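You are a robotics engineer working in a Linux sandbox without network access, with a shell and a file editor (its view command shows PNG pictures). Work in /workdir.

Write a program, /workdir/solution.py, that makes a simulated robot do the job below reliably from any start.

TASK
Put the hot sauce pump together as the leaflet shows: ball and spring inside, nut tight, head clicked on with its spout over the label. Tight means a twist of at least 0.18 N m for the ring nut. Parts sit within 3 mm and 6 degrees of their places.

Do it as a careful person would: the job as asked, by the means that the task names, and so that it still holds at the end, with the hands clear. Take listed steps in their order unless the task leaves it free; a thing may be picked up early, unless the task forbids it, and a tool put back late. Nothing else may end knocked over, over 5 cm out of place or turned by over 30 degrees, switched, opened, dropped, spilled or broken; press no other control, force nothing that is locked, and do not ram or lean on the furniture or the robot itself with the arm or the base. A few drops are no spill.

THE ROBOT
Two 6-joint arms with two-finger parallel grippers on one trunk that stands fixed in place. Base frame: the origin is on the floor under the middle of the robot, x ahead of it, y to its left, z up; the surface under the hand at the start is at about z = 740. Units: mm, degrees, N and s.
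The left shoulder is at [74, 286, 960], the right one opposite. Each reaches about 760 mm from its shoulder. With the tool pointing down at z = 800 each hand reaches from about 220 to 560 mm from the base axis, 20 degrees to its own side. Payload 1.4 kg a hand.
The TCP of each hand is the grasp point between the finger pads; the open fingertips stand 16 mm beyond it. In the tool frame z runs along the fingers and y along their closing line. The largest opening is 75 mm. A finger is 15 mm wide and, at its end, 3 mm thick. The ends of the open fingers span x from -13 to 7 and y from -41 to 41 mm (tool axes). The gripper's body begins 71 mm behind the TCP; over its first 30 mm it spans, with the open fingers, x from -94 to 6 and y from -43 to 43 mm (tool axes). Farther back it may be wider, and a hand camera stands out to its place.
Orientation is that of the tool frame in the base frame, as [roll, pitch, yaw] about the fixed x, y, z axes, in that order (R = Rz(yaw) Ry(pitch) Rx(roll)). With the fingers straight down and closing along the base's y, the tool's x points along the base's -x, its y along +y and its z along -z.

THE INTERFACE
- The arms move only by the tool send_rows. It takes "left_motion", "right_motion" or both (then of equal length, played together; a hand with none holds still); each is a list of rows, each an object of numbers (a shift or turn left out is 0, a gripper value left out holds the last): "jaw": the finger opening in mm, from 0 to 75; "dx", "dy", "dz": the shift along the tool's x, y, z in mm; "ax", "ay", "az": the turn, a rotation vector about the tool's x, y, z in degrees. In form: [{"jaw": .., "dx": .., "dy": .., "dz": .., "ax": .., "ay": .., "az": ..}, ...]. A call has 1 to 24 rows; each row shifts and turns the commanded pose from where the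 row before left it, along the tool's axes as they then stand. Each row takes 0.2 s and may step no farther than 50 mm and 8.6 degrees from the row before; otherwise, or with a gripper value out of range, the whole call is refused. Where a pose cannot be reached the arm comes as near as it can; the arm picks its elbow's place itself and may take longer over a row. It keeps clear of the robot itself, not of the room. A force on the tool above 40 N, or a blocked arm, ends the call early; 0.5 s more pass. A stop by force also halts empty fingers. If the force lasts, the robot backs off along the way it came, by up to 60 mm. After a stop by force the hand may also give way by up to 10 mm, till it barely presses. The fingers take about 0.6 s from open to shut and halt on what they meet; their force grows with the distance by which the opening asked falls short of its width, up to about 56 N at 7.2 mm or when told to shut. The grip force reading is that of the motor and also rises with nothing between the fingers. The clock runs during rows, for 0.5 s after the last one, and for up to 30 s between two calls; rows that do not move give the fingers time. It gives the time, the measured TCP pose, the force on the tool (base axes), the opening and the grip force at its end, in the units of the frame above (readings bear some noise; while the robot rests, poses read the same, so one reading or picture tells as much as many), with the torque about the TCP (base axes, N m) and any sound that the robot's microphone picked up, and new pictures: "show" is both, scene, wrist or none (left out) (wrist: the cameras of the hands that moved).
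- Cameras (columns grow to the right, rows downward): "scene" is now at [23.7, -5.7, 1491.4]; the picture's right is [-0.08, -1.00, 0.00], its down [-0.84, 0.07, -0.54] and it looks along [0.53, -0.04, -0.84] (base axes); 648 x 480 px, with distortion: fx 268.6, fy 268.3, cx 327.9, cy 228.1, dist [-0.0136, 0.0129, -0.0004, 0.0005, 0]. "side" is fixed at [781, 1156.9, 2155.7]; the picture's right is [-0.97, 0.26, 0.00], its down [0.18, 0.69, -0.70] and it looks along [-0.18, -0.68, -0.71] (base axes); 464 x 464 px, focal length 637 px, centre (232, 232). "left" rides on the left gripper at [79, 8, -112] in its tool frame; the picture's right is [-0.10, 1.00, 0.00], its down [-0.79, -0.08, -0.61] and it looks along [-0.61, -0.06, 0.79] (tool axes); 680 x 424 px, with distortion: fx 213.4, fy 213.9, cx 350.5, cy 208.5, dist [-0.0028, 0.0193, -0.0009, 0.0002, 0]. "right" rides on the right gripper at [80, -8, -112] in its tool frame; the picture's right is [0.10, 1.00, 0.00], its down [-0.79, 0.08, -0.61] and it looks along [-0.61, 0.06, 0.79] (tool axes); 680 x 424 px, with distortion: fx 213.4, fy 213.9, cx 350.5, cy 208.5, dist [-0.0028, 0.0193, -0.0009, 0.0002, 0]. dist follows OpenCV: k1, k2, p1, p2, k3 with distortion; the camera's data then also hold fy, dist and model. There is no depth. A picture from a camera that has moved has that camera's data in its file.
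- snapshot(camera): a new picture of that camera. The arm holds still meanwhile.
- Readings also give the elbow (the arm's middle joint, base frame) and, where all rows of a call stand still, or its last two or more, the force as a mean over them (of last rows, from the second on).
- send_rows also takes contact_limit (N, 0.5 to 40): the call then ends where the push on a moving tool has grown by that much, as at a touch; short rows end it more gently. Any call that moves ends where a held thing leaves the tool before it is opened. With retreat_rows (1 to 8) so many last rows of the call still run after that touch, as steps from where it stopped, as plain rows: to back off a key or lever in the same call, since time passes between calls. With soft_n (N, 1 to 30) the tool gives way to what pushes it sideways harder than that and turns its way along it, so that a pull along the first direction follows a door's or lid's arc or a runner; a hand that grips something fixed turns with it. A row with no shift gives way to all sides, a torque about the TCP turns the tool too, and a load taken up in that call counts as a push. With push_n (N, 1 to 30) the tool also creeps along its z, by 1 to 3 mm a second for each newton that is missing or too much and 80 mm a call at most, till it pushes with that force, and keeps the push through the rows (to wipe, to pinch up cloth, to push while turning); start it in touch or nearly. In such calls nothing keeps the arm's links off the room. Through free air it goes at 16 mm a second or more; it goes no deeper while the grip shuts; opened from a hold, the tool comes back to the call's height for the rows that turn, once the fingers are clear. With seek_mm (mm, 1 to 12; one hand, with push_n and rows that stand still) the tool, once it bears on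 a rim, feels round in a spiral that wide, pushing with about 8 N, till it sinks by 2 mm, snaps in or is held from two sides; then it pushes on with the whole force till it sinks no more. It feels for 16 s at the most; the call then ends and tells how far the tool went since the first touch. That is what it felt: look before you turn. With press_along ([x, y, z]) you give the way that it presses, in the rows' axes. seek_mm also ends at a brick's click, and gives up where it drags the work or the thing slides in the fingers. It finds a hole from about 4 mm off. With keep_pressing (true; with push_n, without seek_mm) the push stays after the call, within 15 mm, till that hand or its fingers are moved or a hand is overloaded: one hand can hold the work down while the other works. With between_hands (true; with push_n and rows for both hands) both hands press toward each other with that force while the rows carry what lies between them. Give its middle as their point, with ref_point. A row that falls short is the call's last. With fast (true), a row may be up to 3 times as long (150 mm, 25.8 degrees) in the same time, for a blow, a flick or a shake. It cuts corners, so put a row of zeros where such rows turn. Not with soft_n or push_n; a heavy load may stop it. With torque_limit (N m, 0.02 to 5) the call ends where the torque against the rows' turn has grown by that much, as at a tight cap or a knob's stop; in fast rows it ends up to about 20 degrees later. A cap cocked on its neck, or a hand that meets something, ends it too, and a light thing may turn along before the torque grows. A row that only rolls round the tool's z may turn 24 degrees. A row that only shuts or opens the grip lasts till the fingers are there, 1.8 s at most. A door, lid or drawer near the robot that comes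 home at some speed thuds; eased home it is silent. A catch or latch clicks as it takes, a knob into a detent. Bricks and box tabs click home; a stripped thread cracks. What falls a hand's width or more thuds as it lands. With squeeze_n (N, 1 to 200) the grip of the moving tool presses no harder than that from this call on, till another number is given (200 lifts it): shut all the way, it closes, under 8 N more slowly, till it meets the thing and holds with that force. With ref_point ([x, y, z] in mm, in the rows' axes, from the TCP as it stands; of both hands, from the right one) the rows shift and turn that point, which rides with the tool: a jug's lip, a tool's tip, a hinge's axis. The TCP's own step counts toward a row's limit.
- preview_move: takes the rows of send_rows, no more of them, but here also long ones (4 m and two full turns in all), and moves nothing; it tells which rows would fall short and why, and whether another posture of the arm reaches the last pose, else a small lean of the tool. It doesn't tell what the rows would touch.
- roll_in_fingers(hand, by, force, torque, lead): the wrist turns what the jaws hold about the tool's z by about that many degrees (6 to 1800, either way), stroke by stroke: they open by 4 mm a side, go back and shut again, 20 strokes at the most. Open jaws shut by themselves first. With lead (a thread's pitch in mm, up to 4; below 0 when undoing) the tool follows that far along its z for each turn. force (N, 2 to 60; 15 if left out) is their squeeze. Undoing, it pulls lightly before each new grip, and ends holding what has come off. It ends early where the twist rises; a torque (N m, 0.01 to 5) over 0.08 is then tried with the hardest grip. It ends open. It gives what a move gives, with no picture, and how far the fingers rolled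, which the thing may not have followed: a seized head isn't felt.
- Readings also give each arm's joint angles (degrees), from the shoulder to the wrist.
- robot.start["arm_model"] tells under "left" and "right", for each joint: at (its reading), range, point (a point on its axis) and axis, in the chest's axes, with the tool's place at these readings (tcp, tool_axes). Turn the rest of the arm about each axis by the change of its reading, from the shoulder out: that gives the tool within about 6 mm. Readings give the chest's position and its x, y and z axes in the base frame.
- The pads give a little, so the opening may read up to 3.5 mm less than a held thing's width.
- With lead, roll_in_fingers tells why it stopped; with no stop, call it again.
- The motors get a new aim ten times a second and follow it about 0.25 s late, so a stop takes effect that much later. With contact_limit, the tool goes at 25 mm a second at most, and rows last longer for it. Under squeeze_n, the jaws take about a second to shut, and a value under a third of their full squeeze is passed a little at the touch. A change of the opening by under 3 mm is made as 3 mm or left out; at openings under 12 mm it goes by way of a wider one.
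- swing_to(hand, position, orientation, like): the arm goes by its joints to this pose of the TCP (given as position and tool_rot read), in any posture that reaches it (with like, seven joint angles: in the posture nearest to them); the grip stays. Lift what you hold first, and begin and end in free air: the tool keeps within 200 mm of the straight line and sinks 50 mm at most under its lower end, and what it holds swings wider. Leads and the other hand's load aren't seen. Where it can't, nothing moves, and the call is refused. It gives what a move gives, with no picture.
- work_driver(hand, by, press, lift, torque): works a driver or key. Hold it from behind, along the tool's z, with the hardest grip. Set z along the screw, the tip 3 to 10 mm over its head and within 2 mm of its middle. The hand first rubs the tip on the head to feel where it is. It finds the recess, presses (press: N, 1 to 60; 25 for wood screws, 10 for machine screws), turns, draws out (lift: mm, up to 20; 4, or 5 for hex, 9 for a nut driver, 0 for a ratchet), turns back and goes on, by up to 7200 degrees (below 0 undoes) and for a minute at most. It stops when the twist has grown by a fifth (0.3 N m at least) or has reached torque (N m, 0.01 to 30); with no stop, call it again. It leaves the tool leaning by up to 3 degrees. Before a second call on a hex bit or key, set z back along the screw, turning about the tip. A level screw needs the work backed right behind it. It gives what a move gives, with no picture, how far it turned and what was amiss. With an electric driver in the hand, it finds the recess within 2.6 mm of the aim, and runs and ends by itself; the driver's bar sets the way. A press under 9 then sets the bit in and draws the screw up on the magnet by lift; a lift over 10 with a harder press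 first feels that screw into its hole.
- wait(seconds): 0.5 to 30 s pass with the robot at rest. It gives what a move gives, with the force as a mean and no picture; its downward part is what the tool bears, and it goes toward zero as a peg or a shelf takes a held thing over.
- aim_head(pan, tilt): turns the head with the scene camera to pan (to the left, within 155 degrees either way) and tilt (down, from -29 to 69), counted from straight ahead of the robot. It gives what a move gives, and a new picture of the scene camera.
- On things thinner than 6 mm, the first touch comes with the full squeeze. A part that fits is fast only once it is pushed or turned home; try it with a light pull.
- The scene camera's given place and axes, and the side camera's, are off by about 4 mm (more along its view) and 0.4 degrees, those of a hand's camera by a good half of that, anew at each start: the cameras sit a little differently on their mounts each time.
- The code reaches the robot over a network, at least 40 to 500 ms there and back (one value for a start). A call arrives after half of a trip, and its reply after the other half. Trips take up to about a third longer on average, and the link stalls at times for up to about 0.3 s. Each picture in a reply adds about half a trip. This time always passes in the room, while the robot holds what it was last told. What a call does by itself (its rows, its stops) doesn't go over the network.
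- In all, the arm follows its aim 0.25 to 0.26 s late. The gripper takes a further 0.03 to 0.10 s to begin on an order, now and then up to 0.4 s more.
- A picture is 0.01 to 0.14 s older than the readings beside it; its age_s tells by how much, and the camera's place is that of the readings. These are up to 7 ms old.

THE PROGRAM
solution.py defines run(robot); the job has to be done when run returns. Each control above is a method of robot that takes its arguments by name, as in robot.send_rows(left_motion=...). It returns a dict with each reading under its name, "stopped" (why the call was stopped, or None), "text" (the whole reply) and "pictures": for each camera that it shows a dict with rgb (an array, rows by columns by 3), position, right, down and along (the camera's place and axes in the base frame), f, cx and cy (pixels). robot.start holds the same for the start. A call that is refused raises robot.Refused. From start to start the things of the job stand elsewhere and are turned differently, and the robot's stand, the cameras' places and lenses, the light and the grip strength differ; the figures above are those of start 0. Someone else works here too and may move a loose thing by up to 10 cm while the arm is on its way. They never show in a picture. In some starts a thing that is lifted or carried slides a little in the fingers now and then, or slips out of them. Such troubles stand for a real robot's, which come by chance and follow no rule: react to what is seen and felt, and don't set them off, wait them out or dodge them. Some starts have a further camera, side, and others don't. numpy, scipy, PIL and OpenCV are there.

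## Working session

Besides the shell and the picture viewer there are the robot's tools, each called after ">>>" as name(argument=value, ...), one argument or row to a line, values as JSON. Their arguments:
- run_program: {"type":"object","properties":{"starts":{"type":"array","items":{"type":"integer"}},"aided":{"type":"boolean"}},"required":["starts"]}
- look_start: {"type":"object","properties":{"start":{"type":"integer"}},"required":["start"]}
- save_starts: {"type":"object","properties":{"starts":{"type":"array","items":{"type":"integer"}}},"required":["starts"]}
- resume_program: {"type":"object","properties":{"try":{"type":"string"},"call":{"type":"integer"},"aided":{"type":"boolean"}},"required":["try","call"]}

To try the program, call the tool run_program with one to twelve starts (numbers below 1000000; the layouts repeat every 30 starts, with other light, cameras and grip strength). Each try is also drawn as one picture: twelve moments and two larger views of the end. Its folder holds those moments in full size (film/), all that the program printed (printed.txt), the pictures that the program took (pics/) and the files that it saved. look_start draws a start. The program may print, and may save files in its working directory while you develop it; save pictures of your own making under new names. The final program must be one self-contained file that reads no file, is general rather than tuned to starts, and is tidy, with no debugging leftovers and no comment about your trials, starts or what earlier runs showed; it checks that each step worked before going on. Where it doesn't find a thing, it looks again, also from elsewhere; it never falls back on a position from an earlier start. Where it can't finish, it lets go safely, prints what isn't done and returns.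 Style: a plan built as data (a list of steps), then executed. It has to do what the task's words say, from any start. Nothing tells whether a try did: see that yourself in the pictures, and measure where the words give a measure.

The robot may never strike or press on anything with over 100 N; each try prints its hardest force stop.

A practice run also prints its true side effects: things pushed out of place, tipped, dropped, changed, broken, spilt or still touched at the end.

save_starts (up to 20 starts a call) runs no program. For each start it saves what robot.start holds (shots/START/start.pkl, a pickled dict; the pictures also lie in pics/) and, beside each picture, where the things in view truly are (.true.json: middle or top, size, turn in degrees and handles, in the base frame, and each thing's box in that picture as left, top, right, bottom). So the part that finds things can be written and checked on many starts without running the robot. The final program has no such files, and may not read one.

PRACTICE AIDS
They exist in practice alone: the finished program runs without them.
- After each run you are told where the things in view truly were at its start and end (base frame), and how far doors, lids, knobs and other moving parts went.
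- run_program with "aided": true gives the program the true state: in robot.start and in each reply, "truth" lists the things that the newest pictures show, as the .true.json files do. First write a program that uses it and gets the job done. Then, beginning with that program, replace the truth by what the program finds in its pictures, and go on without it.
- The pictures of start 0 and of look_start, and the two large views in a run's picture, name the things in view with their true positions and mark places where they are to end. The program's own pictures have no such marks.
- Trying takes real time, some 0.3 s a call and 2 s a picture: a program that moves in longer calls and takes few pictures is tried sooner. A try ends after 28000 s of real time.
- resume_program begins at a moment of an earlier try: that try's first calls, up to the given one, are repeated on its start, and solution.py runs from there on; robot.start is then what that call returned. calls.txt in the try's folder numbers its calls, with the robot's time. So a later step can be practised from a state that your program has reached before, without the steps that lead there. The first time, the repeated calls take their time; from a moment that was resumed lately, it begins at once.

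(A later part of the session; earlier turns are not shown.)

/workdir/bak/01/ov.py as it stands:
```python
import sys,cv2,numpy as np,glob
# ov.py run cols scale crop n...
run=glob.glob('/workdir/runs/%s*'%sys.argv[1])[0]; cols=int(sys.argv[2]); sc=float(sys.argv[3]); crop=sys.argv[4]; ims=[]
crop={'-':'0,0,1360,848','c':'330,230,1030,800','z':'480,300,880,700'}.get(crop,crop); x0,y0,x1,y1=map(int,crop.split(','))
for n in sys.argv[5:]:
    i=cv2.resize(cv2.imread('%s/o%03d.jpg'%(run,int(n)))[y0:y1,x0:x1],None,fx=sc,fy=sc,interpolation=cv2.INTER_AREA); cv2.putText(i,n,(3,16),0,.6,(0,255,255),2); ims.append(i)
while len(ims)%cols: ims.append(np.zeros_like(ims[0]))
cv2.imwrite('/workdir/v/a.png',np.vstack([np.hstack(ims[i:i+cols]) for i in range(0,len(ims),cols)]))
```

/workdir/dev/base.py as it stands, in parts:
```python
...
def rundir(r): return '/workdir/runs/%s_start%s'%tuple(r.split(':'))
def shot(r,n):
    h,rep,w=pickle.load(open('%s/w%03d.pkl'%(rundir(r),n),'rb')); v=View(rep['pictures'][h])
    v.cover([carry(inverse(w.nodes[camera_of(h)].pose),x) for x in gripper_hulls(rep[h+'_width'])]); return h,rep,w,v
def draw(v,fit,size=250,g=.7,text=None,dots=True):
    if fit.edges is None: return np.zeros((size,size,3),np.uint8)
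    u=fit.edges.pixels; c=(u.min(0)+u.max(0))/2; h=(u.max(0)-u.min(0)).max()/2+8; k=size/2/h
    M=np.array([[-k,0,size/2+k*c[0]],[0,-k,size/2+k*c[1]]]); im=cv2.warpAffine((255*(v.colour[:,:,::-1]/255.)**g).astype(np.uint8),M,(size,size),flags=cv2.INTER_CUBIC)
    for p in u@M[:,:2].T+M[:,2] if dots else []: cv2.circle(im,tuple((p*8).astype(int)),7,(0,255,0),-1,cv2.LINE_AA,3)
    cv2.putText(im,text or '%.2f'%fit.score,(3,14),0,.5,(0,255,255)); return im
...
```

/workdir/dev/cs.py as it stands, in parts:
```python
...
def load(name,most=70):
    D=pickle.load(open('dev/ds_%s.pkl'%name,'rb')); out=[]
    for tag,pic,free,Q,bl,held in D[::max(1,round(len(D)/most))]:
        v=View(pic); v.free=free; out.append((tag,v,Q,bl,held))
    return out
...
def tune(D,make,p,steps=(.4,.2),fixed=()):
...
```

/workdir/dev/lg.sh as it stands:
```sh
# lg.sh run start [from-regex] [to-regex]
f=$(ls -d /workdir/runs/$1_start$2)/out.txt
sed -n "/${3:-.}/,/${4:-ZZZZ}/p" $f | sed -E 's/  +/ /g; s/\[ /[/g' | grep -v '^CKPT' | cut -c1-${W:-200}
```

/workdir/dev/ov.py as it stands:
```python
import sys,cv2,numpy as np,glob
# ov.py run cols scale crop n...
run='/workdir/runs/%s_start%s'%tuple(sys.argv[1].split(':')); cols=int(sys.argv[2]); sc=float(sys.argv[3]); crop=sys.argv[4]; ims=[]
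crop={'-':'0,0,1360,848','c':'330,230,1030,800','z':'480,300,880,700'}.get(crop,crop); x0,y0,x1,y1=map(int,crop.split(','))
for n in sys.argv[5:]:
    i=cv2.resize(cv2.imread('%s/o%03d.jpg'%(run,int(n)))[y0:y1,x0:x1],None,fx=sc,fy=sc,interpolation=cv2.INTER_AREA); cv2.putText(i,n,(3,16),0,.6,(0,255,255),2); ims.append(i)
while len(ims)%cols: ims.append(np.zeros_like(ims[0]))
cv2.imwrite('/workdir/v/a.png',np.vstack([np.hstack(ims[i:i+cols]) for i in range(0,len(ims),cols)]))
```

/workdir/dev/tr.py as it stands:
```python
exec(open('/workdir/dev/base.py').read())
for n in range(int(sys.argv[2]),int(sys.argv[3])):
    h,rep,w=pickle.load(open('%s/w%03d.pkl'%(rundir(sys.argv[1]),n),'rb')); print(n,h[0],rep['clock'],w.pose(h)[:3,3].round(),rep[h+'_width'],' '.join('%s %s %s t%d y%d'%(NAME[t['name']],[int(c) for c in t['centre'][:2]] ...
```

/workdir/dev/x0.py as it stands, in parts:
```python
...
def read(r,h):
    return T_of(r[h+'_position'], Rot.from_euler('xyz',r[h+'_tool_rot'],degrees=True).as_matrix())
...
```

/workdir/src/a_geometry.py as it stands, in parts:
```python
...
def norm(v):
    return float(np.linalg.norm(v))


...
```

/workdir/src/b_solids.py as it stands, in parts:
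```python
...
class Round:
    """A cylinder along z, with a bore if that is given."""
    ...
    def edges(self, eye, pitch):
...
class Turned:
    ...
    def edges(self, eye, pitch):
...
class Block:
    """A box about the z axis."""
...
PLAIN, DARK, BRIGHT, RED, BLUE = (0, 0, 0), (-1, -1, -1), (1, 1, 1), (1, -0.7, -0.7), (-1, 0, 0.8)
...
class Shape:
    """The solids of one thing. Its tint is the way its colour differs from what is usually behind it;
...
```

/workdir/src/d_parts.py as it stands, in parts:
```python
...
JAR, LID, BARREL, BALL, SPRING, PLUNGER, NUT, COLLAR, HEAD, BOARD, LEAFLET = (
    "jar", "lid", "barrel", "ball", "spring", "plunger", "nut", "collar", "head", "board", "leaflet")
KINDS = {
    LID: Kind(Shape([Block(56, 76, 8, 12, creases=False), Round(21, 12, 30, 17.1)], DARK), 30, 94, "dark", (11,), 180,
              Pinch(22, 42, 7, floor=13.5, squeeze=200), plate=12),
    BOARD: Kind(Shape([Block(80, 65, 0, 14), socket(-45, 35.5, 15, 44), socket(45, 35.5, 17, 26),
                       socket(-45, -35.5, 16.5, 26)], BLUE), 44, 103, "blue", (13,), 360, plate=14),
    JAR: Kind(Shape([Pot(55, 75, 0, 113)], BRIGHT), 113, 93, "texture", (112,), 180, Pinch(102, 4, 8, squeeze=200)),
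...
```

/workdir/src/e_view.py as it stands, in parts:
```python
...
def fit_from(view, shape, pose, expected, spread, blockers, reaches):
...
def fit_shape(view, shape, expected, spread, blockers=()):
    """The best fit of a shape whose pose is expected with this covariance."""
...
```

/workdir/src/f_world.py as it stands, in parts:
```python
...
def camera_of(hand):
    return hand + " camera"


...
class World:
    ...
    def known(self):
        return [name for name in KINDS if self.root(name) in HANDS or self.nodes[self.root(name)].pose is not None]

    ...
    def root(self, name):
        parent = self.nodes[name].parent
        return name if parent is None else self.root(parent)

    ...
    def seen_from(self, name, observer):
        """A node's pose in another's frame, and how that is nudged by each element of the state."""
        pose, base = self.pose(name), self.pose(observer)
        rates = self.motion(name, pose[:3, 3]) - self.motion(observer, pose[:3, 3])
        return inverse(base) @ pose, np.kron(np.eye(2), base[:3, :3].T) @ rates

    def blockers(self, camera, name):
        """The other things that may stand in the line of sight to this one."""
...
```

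View /workdir/v/a.png

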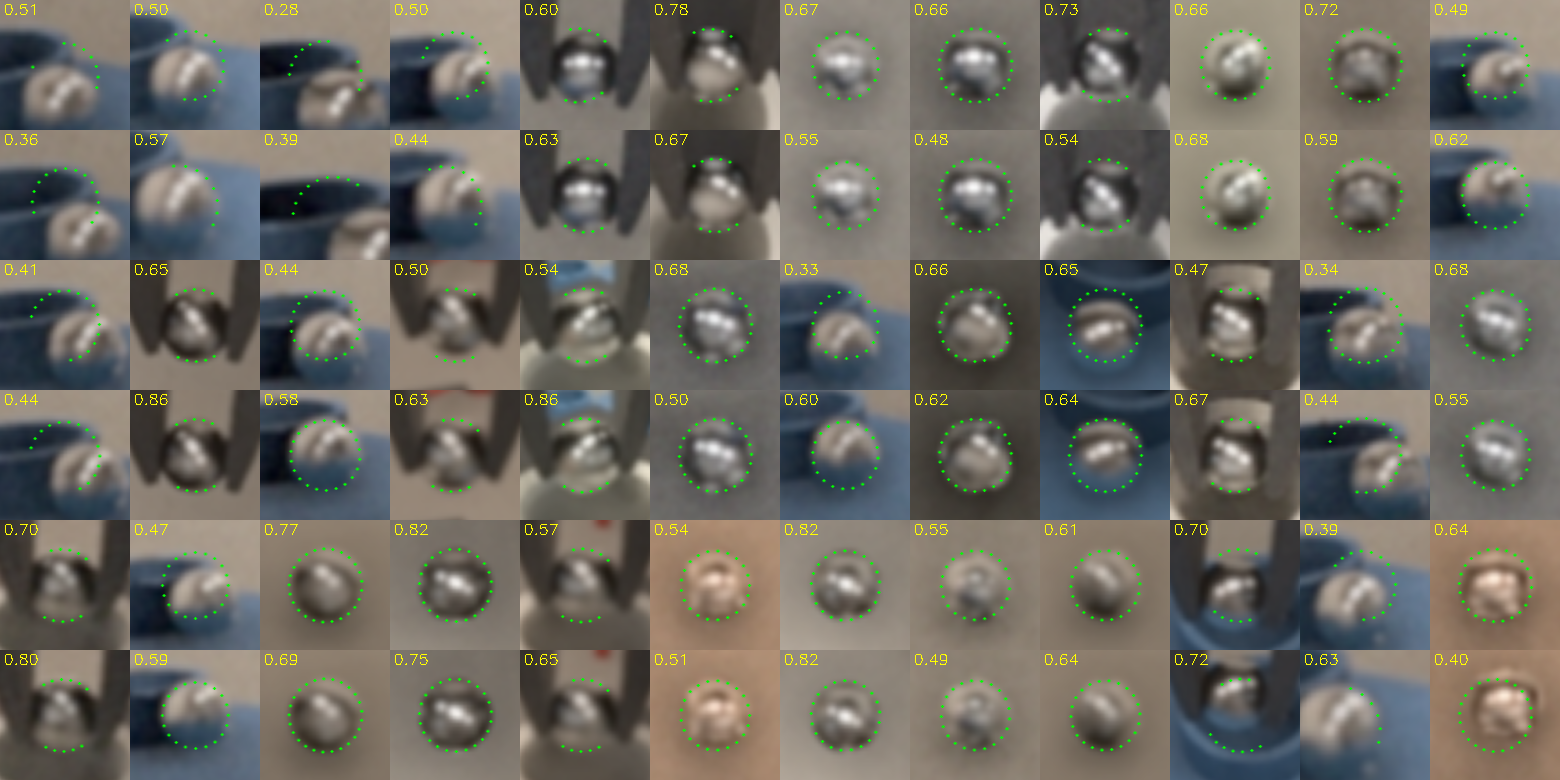

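```bash
cd /workdir && W=200 bash dev/lg.sh 026 33 'click the head' | sed -E 's/([0-9]\.[0-9][0-9])[0-9]+/\1/g' | awk '/pressed/{p=1} p' | head -22; N=$(W=200 bash dev/lg.sh 026 33 'turn the spout' | grep -m1 -o 'pic [0-9]*' | cut -d' ' -f2); python dev/ov.py 026:33 3 1 c $((N-2)) $((N-1)) $N
```

```text
 [300 1099s] pressed 10 [0.0, -0.7, 9.4] 
 [301 1101s] pressed 16 [-0.3, 0.3, 13.0] 
 [302 1103s] pressed 21 [-0.4, -0.4, 18.4] 
 [303 1105s] pressed 25 [-0.2, 0.8, 22.8] 
 [304 1107s] pressed 29 [-0.9, 1.9, 23.6] 
 SOUND ['heard: snap']
 [305 1108s] pressed 33 [-0.7, 1.4, 26.0] snap
 shifted lid 0.64->0.74 [0.12 0.53 -0.44 -0.12 0.6 0.65]
 pic 162 l lid 0.74 head 0.86
 TRUTH head [273, -69] z[912, 943] yaw-75.0 tilt1 | jar [314, -59] z[740, 853] yaw-74.0 tilt0 | plunger [314, -59] z[845, 926] yaw-96.0 tilt0 cpu 4
===== turn the spout over the label
 pic 163 r lid 0.64 head 0.00
 pic 164 r lid 0.69 head 0.00
 pic 165 r lid 0.69 head 0.00
 !! TROUBLE the head is not where it was @ give_lost < expect < aim_spout < carry_out < carry_out < run
turn the spout over the label: the head is not where it was
 recover; truth: lid [313, -59] z[845, 875] yaw106.0 tilt0 | jar [314, -59] z[740, 853] yaw-74.0 tilt0 | nut [313, -59] z[861, 882] yaw88.0 tilt0 | head [273, -69] z[912, 943] yaw-75.0 tilt1 | collar 
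 pic 166 r lid 0.72 head 0.00
 pic 167 r lid 0.73 head 0.00
 pic 168 r lid 0.73 head 0.00
 pic 169 r lid 0.76 head 0.00
 !! TROUBLE the head is not where it was @ give_lost < expect < aim_spout < carry_out < carry_out < run
```

View /workdir/v/a.png

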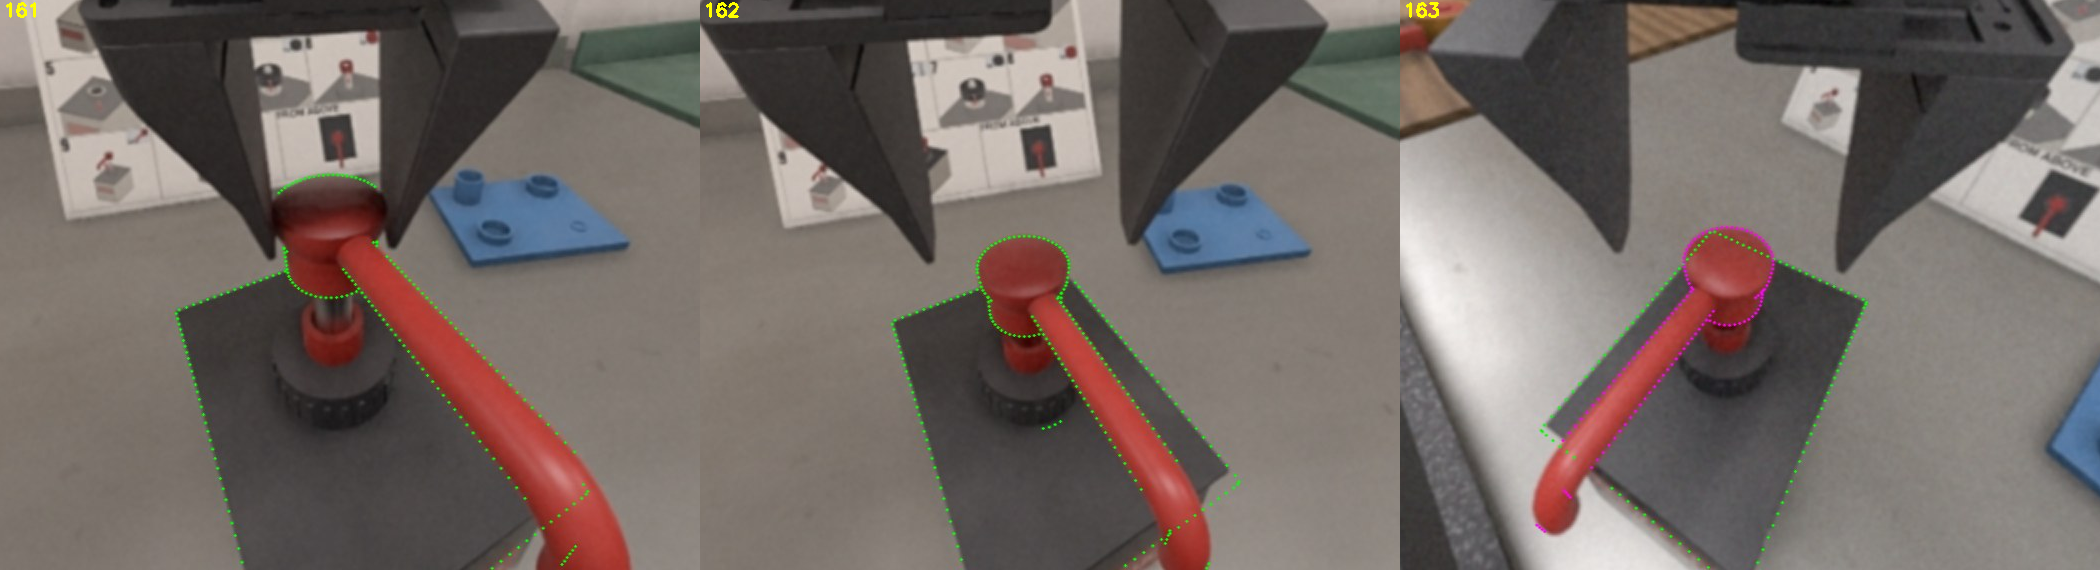

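```bash
cd /workdir && cat > /tmp/c5.py <<'E'
exec(open('/workdir/dev/cs.py').read())
D=[]
for run in ('026:31','026:32','026:33','026:40','026:42','026:37','025:4','025:1'):
    N=len(glob.glob(rundir(run)+'/w*.pkl')); k=0
    for n in range(13,N+1,3):
        h,rep,w=pickle.load(open('%s/w%03d.pkl'%(rundir(run),n),'rb'))
        if LID not in w.known() or (NUT in w.known() and w.root(NUT)==LID) or (run=='026:37' and n>150): continue
        Q=w.seen_from(LID,camera_of(h))[0]
        if norm(Q[:3,3])>260: continue
        v=shot(run,n)[3]; bl=w.blockers(camera_of(h),LID); f=fit_shape(v,KINDS[LID].shape,Q,np.diag([2.,2,2,1,1,1])**2,bl)
        if f.score>.45 and f.edges.share>.45 and k<9: D.append(('%s:%d %s'%(run,n,w.nodes[JAR].parent),v,f.pose,bl,0)); k+=1
print(len(D))
def pinned(D,shape): return [fit_from(v,shape,Q,Q,np.diag([2.,2,2,1,1,1])**2,bl,[2,1.4,1,1]) for tag,v,Q,bl,held in D]
def mk(hx,lo,r,top,bore,cr=False): return Shape([Block(hx, 76, lo, 12, creases=cr), Round(r, 12, top, bore)], DARK)
for lo in (6,8,9,10,11,11.9): print(lo,np.mean([f.score for f in pinned(D,mk(56,lo,21,30,17.1))]))
print('creases',np.mean([f.score for f in pinned(D,mk(56,8,21,30,17.1,True))]))
p=tune(D,mk,dict(hx=56,lo=9,r=21,top=30,bore=17.1),steps=(.6,))
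F=pinned(D,mk(**p)); cv2.imwrite('v/a.png',np.vstack([np.hstack([draw(d[1],f,400,dots=False,text=d[0]) for d,f in list(zip(D,F))[i*32:i*32+32:8]]) for i in range(2)]))
E
time python /tmp/c5.py
```

```text
72
6 0.6669993730525987
8 0.6716896229765266
9 0.6676852396927723
10 0.6593789227218401
11 0.6493611304110741
11.9 0.6398283085543057
creases 0.6689913651610497
{'hx': 56.04, 'lo': 7.8, 'r': 20.83, 'top': 30.1, 'bore': 17.11} 0.676
real	1m1.381s
user	1m0.643s
sys	0m0.635s
```

View /workdir/v/a.png

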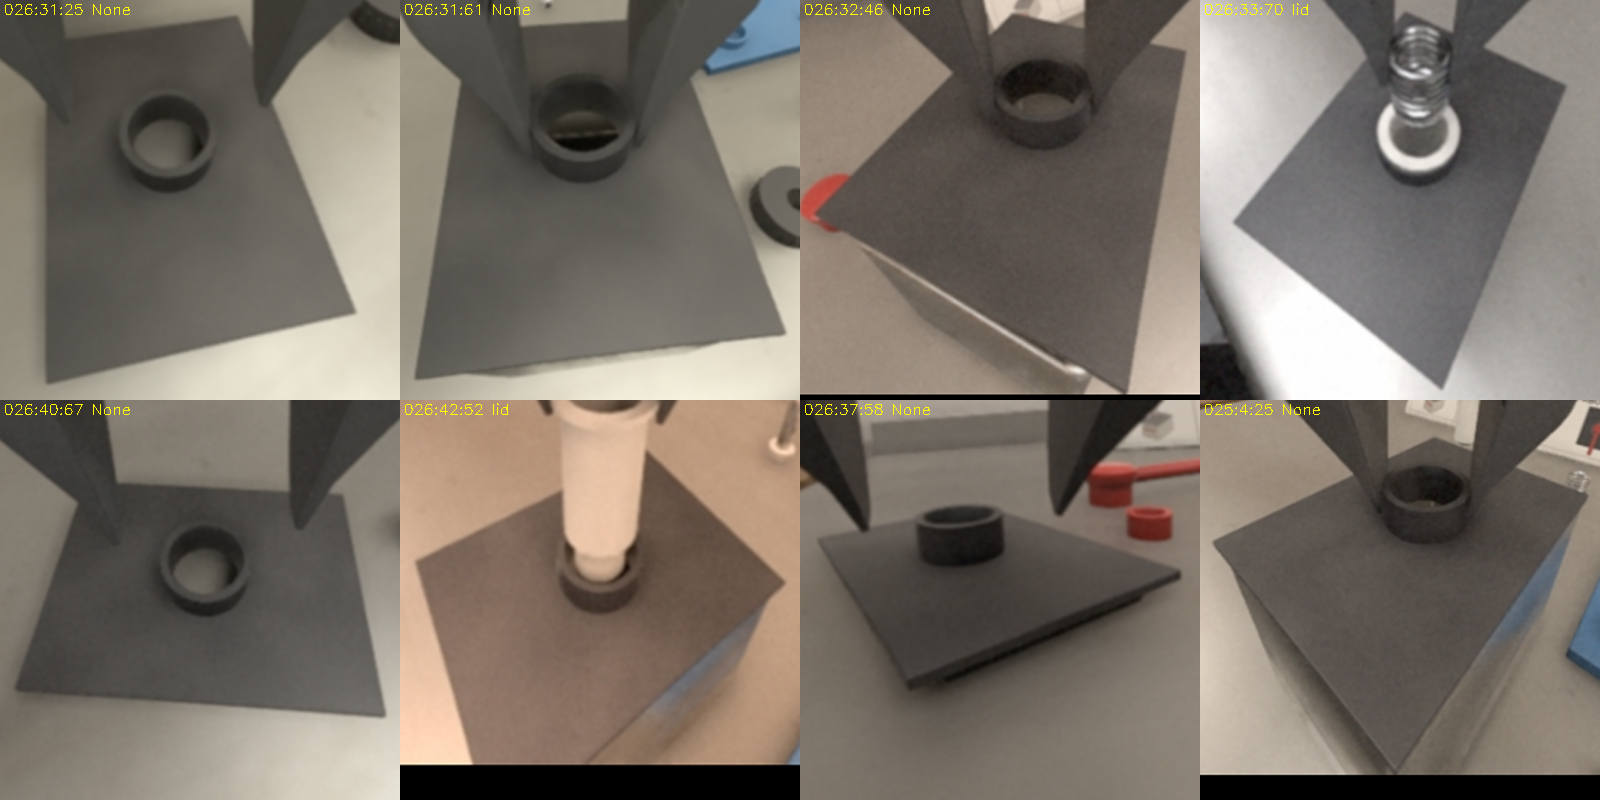

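```bash
cd /workdir && f() { sed -E 's/([0-9]\.[0-9][0-9])[0-9]+/\1/g' | cut -c1-170; }; W=200 bash dev/lg.sh 026 40 'put the lid' | f | sed -n '2,16p'; echo; W=200 bash dev/lg.sh 026 42 'bring the jar' | grep -B3 -A14 -m1 thud | f;  W=200 bash dev/lg.sh 026 42 'put the spring' 'put the plunger' | grep -v -E 'pic|shifted|brought' | f; grep -B3 -A3 -m1 thud runs/026_start31/out.txt | f;  grep -B3 -A3 -m1 thud runs/026_start37/out.txt | f
```

```text
 [120 355s] fit lid left 15.90 0.0
 pic 55 l lid 0.71 head 0.81 spring 0.66
 pic 56 l lid 0.72 head 0.95 spring 0.62
 pic 57 l lid 0.72 spring 0.60
 [128 378s] pick miss [-1.12 0.08 -1.9 ]
 pic 58 l lid 0.72 spring 0.61
 [129 382s] pick miss [0.04 -0.06 0.3 ]
 [131 385s] grip 41.1 60.3
 pic 59 l lid 0.73 head 0.87 spring 0.65
 after pick lid [430, 204] z[771, 801] yaw-14.0 tilt0
 pic 60 l lid 0.27 board 0.66 jar 0.66 nut 0.81 spring 0.59
 !! TROUBLE the lid has slid in the fingers @ inspect < insert < install < fit < carry_out < carry_out
put the lid on the jar: the lid has slid in the fingers
 recover; truth: lid [302, -12] z[870, 903] yaw-168.0 tilt1 | jar [315, -63] z[740, 853] yaw-168.0 tilt0 | nut [246, -229] z[740, 761] yaw-72.0 tilt0 | head [604, 109] z[
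 pic 61 l lid 0.27 jar 0.69 nut 0.88 spring 0.60

 [133 409s] brought 128 [-0.12 -1.12 -1.21 -0.35 -0.01 -0.1 ]
 pic 65 r lid 0.70 board 0.58 barrel 0.78
 [134 414s] brought 108 [-1.33 0.04 -2.08 -0.31 0.08 -0.04]
 SOUND ['heard: thud']
 pic 66 r lid 0.72 board 0.55 barrel 0.77
 pic 67 r lid 0.73 barrel 0.76
 [140 429s] inside ball 0.66 106.51
 [140 429s] confirm ball True None [-0.75 0.03 -0. 0. -0.03 0.53]
 TRUTH ball [311, -60] z[784, 802] yaw11.0 tilt13 | jar [313, -60] z[740, 853] yaw-98.0 tilt0 cpu 2
===== put the spring into the barrel
 [140 429s] relay spring right 40.84 [400. -450.] 50.0
 pic 68 r spring 0.06
 pic 69 r board 0.61 spring 0.01
 pic 70 r spring 0.03
 !! TROUBLE the spring is not where it was @ give_lost < expect < close_on < pick < relay
 after pick spring [300, -361] z[740, 763] yaw5.0 tilt90
put the spring into the barrel: the spring is not where it was
 recover; truth: lid [312, -61] z[845, 875] yaw82.0 tilt0 | jar [313, -60] z[740, 853] yaw-98.0 tilt0 | nut [632, -127] z[740, 761] yaw30.0 tilt0 | head [518, 294] z[740,
===== put the spring into the barrel
 [140 429s] relay spring right 40.84 [400. -450.] 50.0
put the spring into the barrel: the spring is not where it was
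 recover; truth: lid [312, -61] z[845, 875] yaw82.0 tilt0 | jar [313, -60] z[740, 853] yaw-98.0 tilt0 | nut [632, -127] z[740, 761] yaw30.0 tilt0 | head [518, 294] z[740,
 [157 472s] found spring [(301 -337 751 m0.88 s0.68 L), (305 -377 751 m0.88 s0.67 L), (304 -363 740 m0.65 s0.25), (314 -342 751 m0.73 s0.16 L)]
 [161 484s] found spring [(301 -337 751 m0.91 s0.66 L), (306 -377 751 m0.91 s0.66 L), (308 -364 740 m0.68 s0.33), (314 -339 751 m0.76 s0.17 L)]
 [161 484s] relay spring right 40.20 [370. -420.] 50.0
 [170 510s] grip 23.2 26.9
 [176 530s] set down [-0.72 2.75 2.6 0.38 -4.03 -2.64]
 [177 534s] set down [8.85 -0.61 2.7 -0.31 -1.85 -0.07]
 [178 536s] set down [9.62 -1.9 2.72 -0.68 -2.16 -0.09]
 [179 539s] set down [12.85 -3.36 2.64 -0.88 -2.89 -0.51]
 after set_down spring [377, -428] z[740, 781] yaw41.0 tilt177
 [182 546s] fit spring right 12.45 0.0
 [190 567s] grip 23.0 28.2
 [205 613s] inside spring 0.81 97.42
 [205 613s] confirm spring True None [0.02 0.42 -0. 0.02 -0.02 0.3 ]
 TRUTH spring [312, -61] z[805, 845] yaw103.0 tilt180 | jar [313, -60] z[740, 853] yaw-98.0 tilt0 cpu 11
===== put the plunger into the barrel
  [179 522s] brought 128 [ 0.84  1.05 -0.6   0.25  0.   -0.13]
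    pic 87 l lid 0.69 barrel 0.79 spring 0.52
  [180 527s] brought 108 [-0.07  0.36 -0.38  0.08 -0.09 -0.09]
   SOUND ['heard: thud']
    pic 88 l lid 0.64 barrel 0.80 plunger 0.75
    pic 89 l lid 0.65 board 0.80 nut 0.81 barrel 0.87 plunger 0.68 spring 0.67
  [186 542s] inside ball 0.66 95.50
  [196 658s] brought 128 [-1.29  1.28 -2.43  0.81  0.44 -0.09]
    pic 92 l lid 0.56 board 0.73 barrel 0.85
  [197 664s] brought 108 [ 0.53  0.84 -1.49  0.55 -0.11 -0.06]
   SOUND ['heard: thud']
    pic 93 l lid 0.58 barrel 0.92
    pic 94 l lid 0.58 board 0.81 barrel 0.90
  [203 678s] inside ball 0.63 89.99
```

```bash
cd /workdir && python dev/tr.py 026:42 12 69 spring | grep spring | awk '{k=$(NF-5)$(NF-4); if(k!=l)print; l=k}' | head; grep -E 'jar path|drag ' runs/026_start42/out.txt | cut -c1-150; python dev/ov.py 026:40 3 1 c 59 60 61
```

```text
12 r 50.2 [255. -27. 974.] 75.0 spring [292, -155] [740, 763] t90 y73
20 r 133.2 [ 294. -152.  794.] 23.2 spring [291, -155] [773, 796] t90 y73
21 r 143.8 [ 339. -453.  789.] 23.2 spring [332, -452] [768, 791] t89 y-1
22 r 147.6 [ 339. -450.  766.] 23.2 spring [333, -450] [745, 769] t89 y-1
23 r 150.6 [ 340. -451.  761.] 23.2 spring [333, -451] [740, 764] t89 y-1
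24 r 156.9 [ 340. -451.  805.] 49.1 spring [333, -452] [740, 763] t90 y-1
68 r 444.8 [ 336. -489.  791.] 48.6 spring [300, -361] [740, 763] t90 y5
  [32 102s] jar path [[472.2450023022741, -41.965210875384564], [307.2450023022741, -56.965210875384564]] ['spring']
  [50 157s] jar path [[477.6506054842578, -37.508031497735026], [312.6506054842578, -52.508031497735026]] []
  [50 157s] drag right 5.200823531894029 [ 22.73 -73.5  110.  ] 0.0 [312.65 -52.51]
  [69 210s] jar path [[312.32279013975887, -55.00739359300445], [312.32279013975887, -55.00739359300445]] []
```

View /workdir/v/a.png

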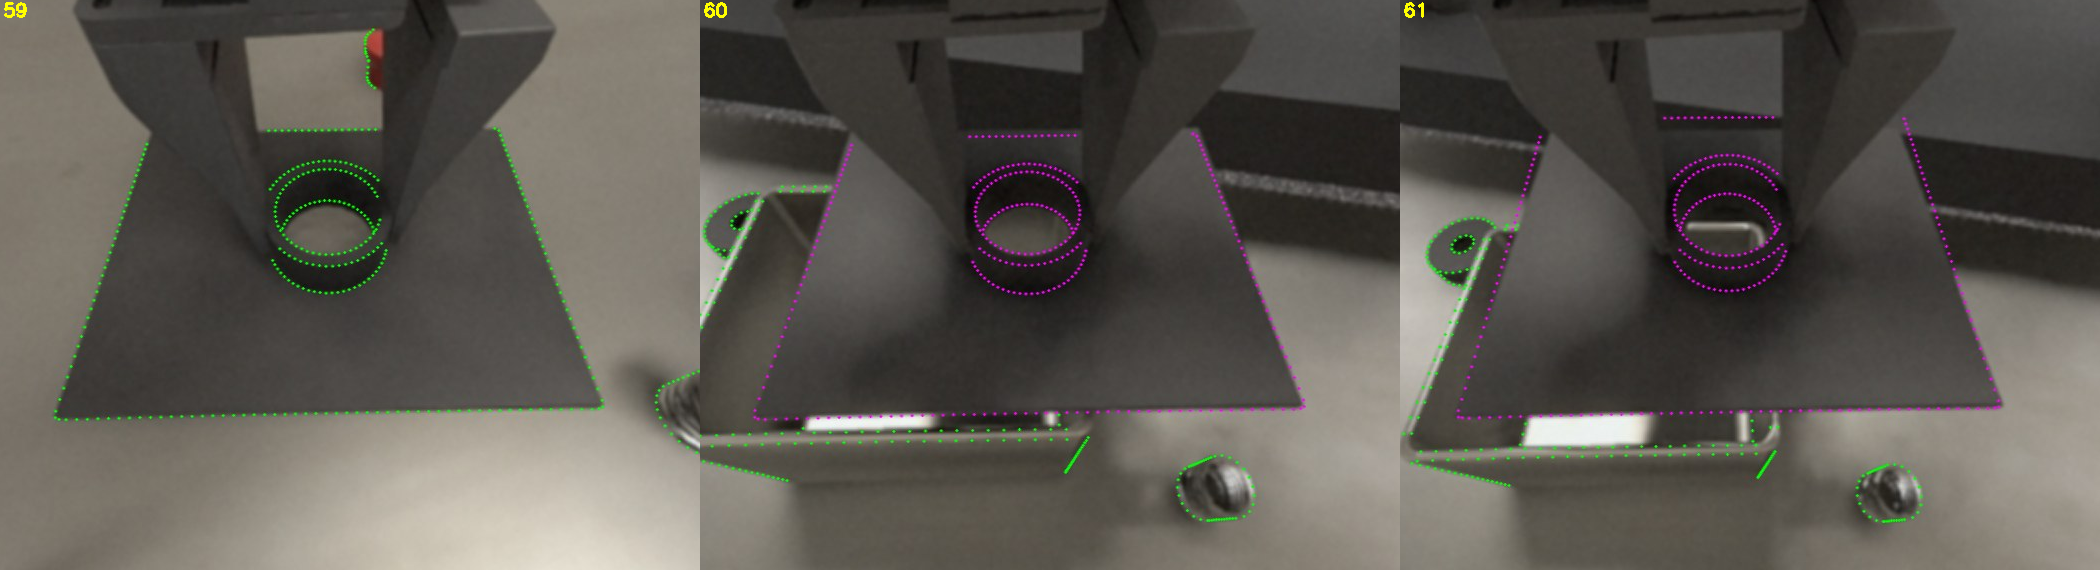

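```bash
cd /workdir && for s in 31 40 42 33; do echo "# $s"; bash dev/lg.sh 026 $s 'click the head' | grep -E 'brought (73|86)|pressed|TRUTH head' | sed -E 's/([0-9]\.[0-9])[0-9]+/\1/g' | tail -8 | cut -c1-150; done; python dev/tr.py 026:31 200 230 head plunger collar nut 2>/dev/null | tail -7 | cut -c1-220
```

```text
# 31
 [413 1529s] brought 86 [-1.3 0.3 -1.3 0.2 -0.0 -0.1]
 [414 1533s] brought 86 [-0.3 -0.0 -0.1 0.0 0.0 0.0]
 [415 1537s] brought 73 [0.6 -0.5 5.0 -0.2 -0.7 -0.2]
 [416 1539s] pressed 10 [0.1, -0.6, 13.2] 
 [417 1541s] pressed 16 [-1.5, 1.1, 16.4] 
 [418 1543s] pressed 21 [-2.0, 1.1, 19.7] snap
 TRUTH head [352, 40] z[911, 945] yaw79.0 tilt2 | jar [310, 49] z[740, 853] yaw78.0 tilt0 | plunger [311, 49] z[845, 926] yaw15.0 tilt0 cpu 4
 TRUTH head [352, 40] z[911, 945] yaw79.0 tilt2 | jar [310, 49] z[740, 853] yaw78.0 tilt0 | plunger [311, 49] z[845, 926] yaw15.0 tilt0 cpu 0
# 40
 [399 1340s] brought 73 [0.4 1.4 4.3 0.4 -0.3 0.2 ]
 [400 1342s] pressed 10 [0.2, -0.4, 11.8] 
 [401 1343s] pressed 16 [-1.2, -1.4, 14.6] 
 [402 1345s] pressed 21 [-1.6, -1.1, 19.6] 
 [403 1347s] pressed 25 [-1.0, -0.3, 22.0] 
 [404 1349s] pressed 29 [-0.3, 0.2, 26.0] snap
 TRUTH head [305, -18] z[909, 942] yaw-168.0 tilt2 | jar [315, -63] z[740, 853] yaw-168.0 tilt0 | plunger [315, -62] z[845, 927] yaw29.0 tilt3 cpu 6
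 TRUTH head [305, -18] z[909, 942] yaw-168.0 tilt2 | jar [315, -63] z[740, 853] yaw-168.0 tilt0 | plunger [315, -62] z[845, 927] yaw29.0 tilt3 cpu 0
# 42
 [386 1344s] brought 73 [1.4 -1.8 2.9 -0.5 -0.5 -0.0]
 [387 1346s] pressed 10 [1.1, -1.3, 8.5] 
 [388 1348s] pressed 16 [-0.5, 2.3, 13.0] 
 [389 1349s] pressed 21 [-1.1, 1.8, 18.0] 
 [390 1351s] pressed 25 [-1.7, 2.1, 21.5] 
 [391 1353s] pressed 29 [0.7, -0.3, 24.6] snap
 TRUTH head [270, -52] z[912, 943] yaw-101.0 tilt1 | jar [313, -60] z[740, 853] yaw-99.0 tilt0 | plunger [312, -60] z[845, 926] yaw98.0 tilt0 cpu 4
 TRUTH head [270, -52] z[912, 943] yaw-101.0 tilt1 | jar [313, -60] z[740, 853] yaw-99.0 tilt0 | plunger [312, -60] z[845, 926] yaw98.0 tilt0 cpu 0
# 33
 [300 1099s] pressed 10 [0.0, -0.7, 9.4] 
 [301 1101s] pressed 16 [-0.3, 0.3, 13.0] 
 [302 1103s] pressed 21 [-0.4, -0.4, 18.4] 
 [303 1105s] pressed 25 [-0.2, 0.8, 22.8] 
 [304 1107s] pressed 29 [-0.9, 1.9, 23.6] 
 [305 1108s] pressed 33 [-0.7, 1.4, 26.0] snap
 TRUTH head [273, -69] z[912, 943] yaw-75.0 tilt1 | jar [314, -59] z[740, 853] yaw-74.0 tilt0 | plunger [314, -59] z[845, 926] yaw-96.0 tilt0 cpu 4
 TRUTH head [273, -69] z[912, 943] yaw-75.0 tilt1 | jar [314, -59] z[740, 853] yaw-74.0 tilt0 | plunger [314, -59] z[845, 926] yaw-96.0 tilt0 cpu 4
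213 l 1521.7 [318.  49. 976.] 36.4 plunger [310, 48] [845, 926] t0 y15 collar [311, 48] [882, 896] t0 y-17 nut [310, 48] [861, 882] t0 y-139 head [353, 38] [945, 977] t1 y79
214 l 1524.5 [316.  50. 978.] 36.4 plunger [310, 48] [845, 926] t0 y15 collar [311, 48] [882, 896] t0 y-17 nut [310, 48] [861, 882] t0 y-139 head [350, 40] [948, 981] t2 y79
215 l 1529.1 [315.  49. 958.] 36.4 plunger [310, 48] [845, 926] t0 y15 collar [311, 48] [882, 896] t0 y-17 nut [310, 48] [861, 882] t0 y-139 head [350, 41] [928, 962] t2 y79
216 l 1533.2 [316.  48. 959.] 36.4 plunger [310, 48] [845, 926] t0 y15 collar [311, 48] [882, 896] t0 y-17 nut [310, 48] [861, 882] t0 y-139 head [351, 40] [929, 963] t2 y79
217 l 1537.1 [317.  49. 951.] 36.4 plunger [311, 48] [845, 926] t1 y15 collar [310, 49] [882, 896] t0 y-16 nut [310, 48] [861, 882] t0 y-139 head [352, 40] [921, 957] t3 y78
218 l 1552.1 [315.  48. 982.] 64.4 plunger [311, 49] [845, 926] t0 y15 collar [310, 49] [882, 896] t0 y-16 nut [310, 48] [861, 882] t0 y-139 head [352, 40] [911, 945] t2 y79
219 l 1560.3 [307.  55. 983.] 64.4 plunger [311, 49] [845, 926] t0 y15 collar [310, 49] [882, 896] t0 y-16 nut [310, 48] [861, 882] t0 y-139 head [352, 40] [911, 945] t2 y79
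```

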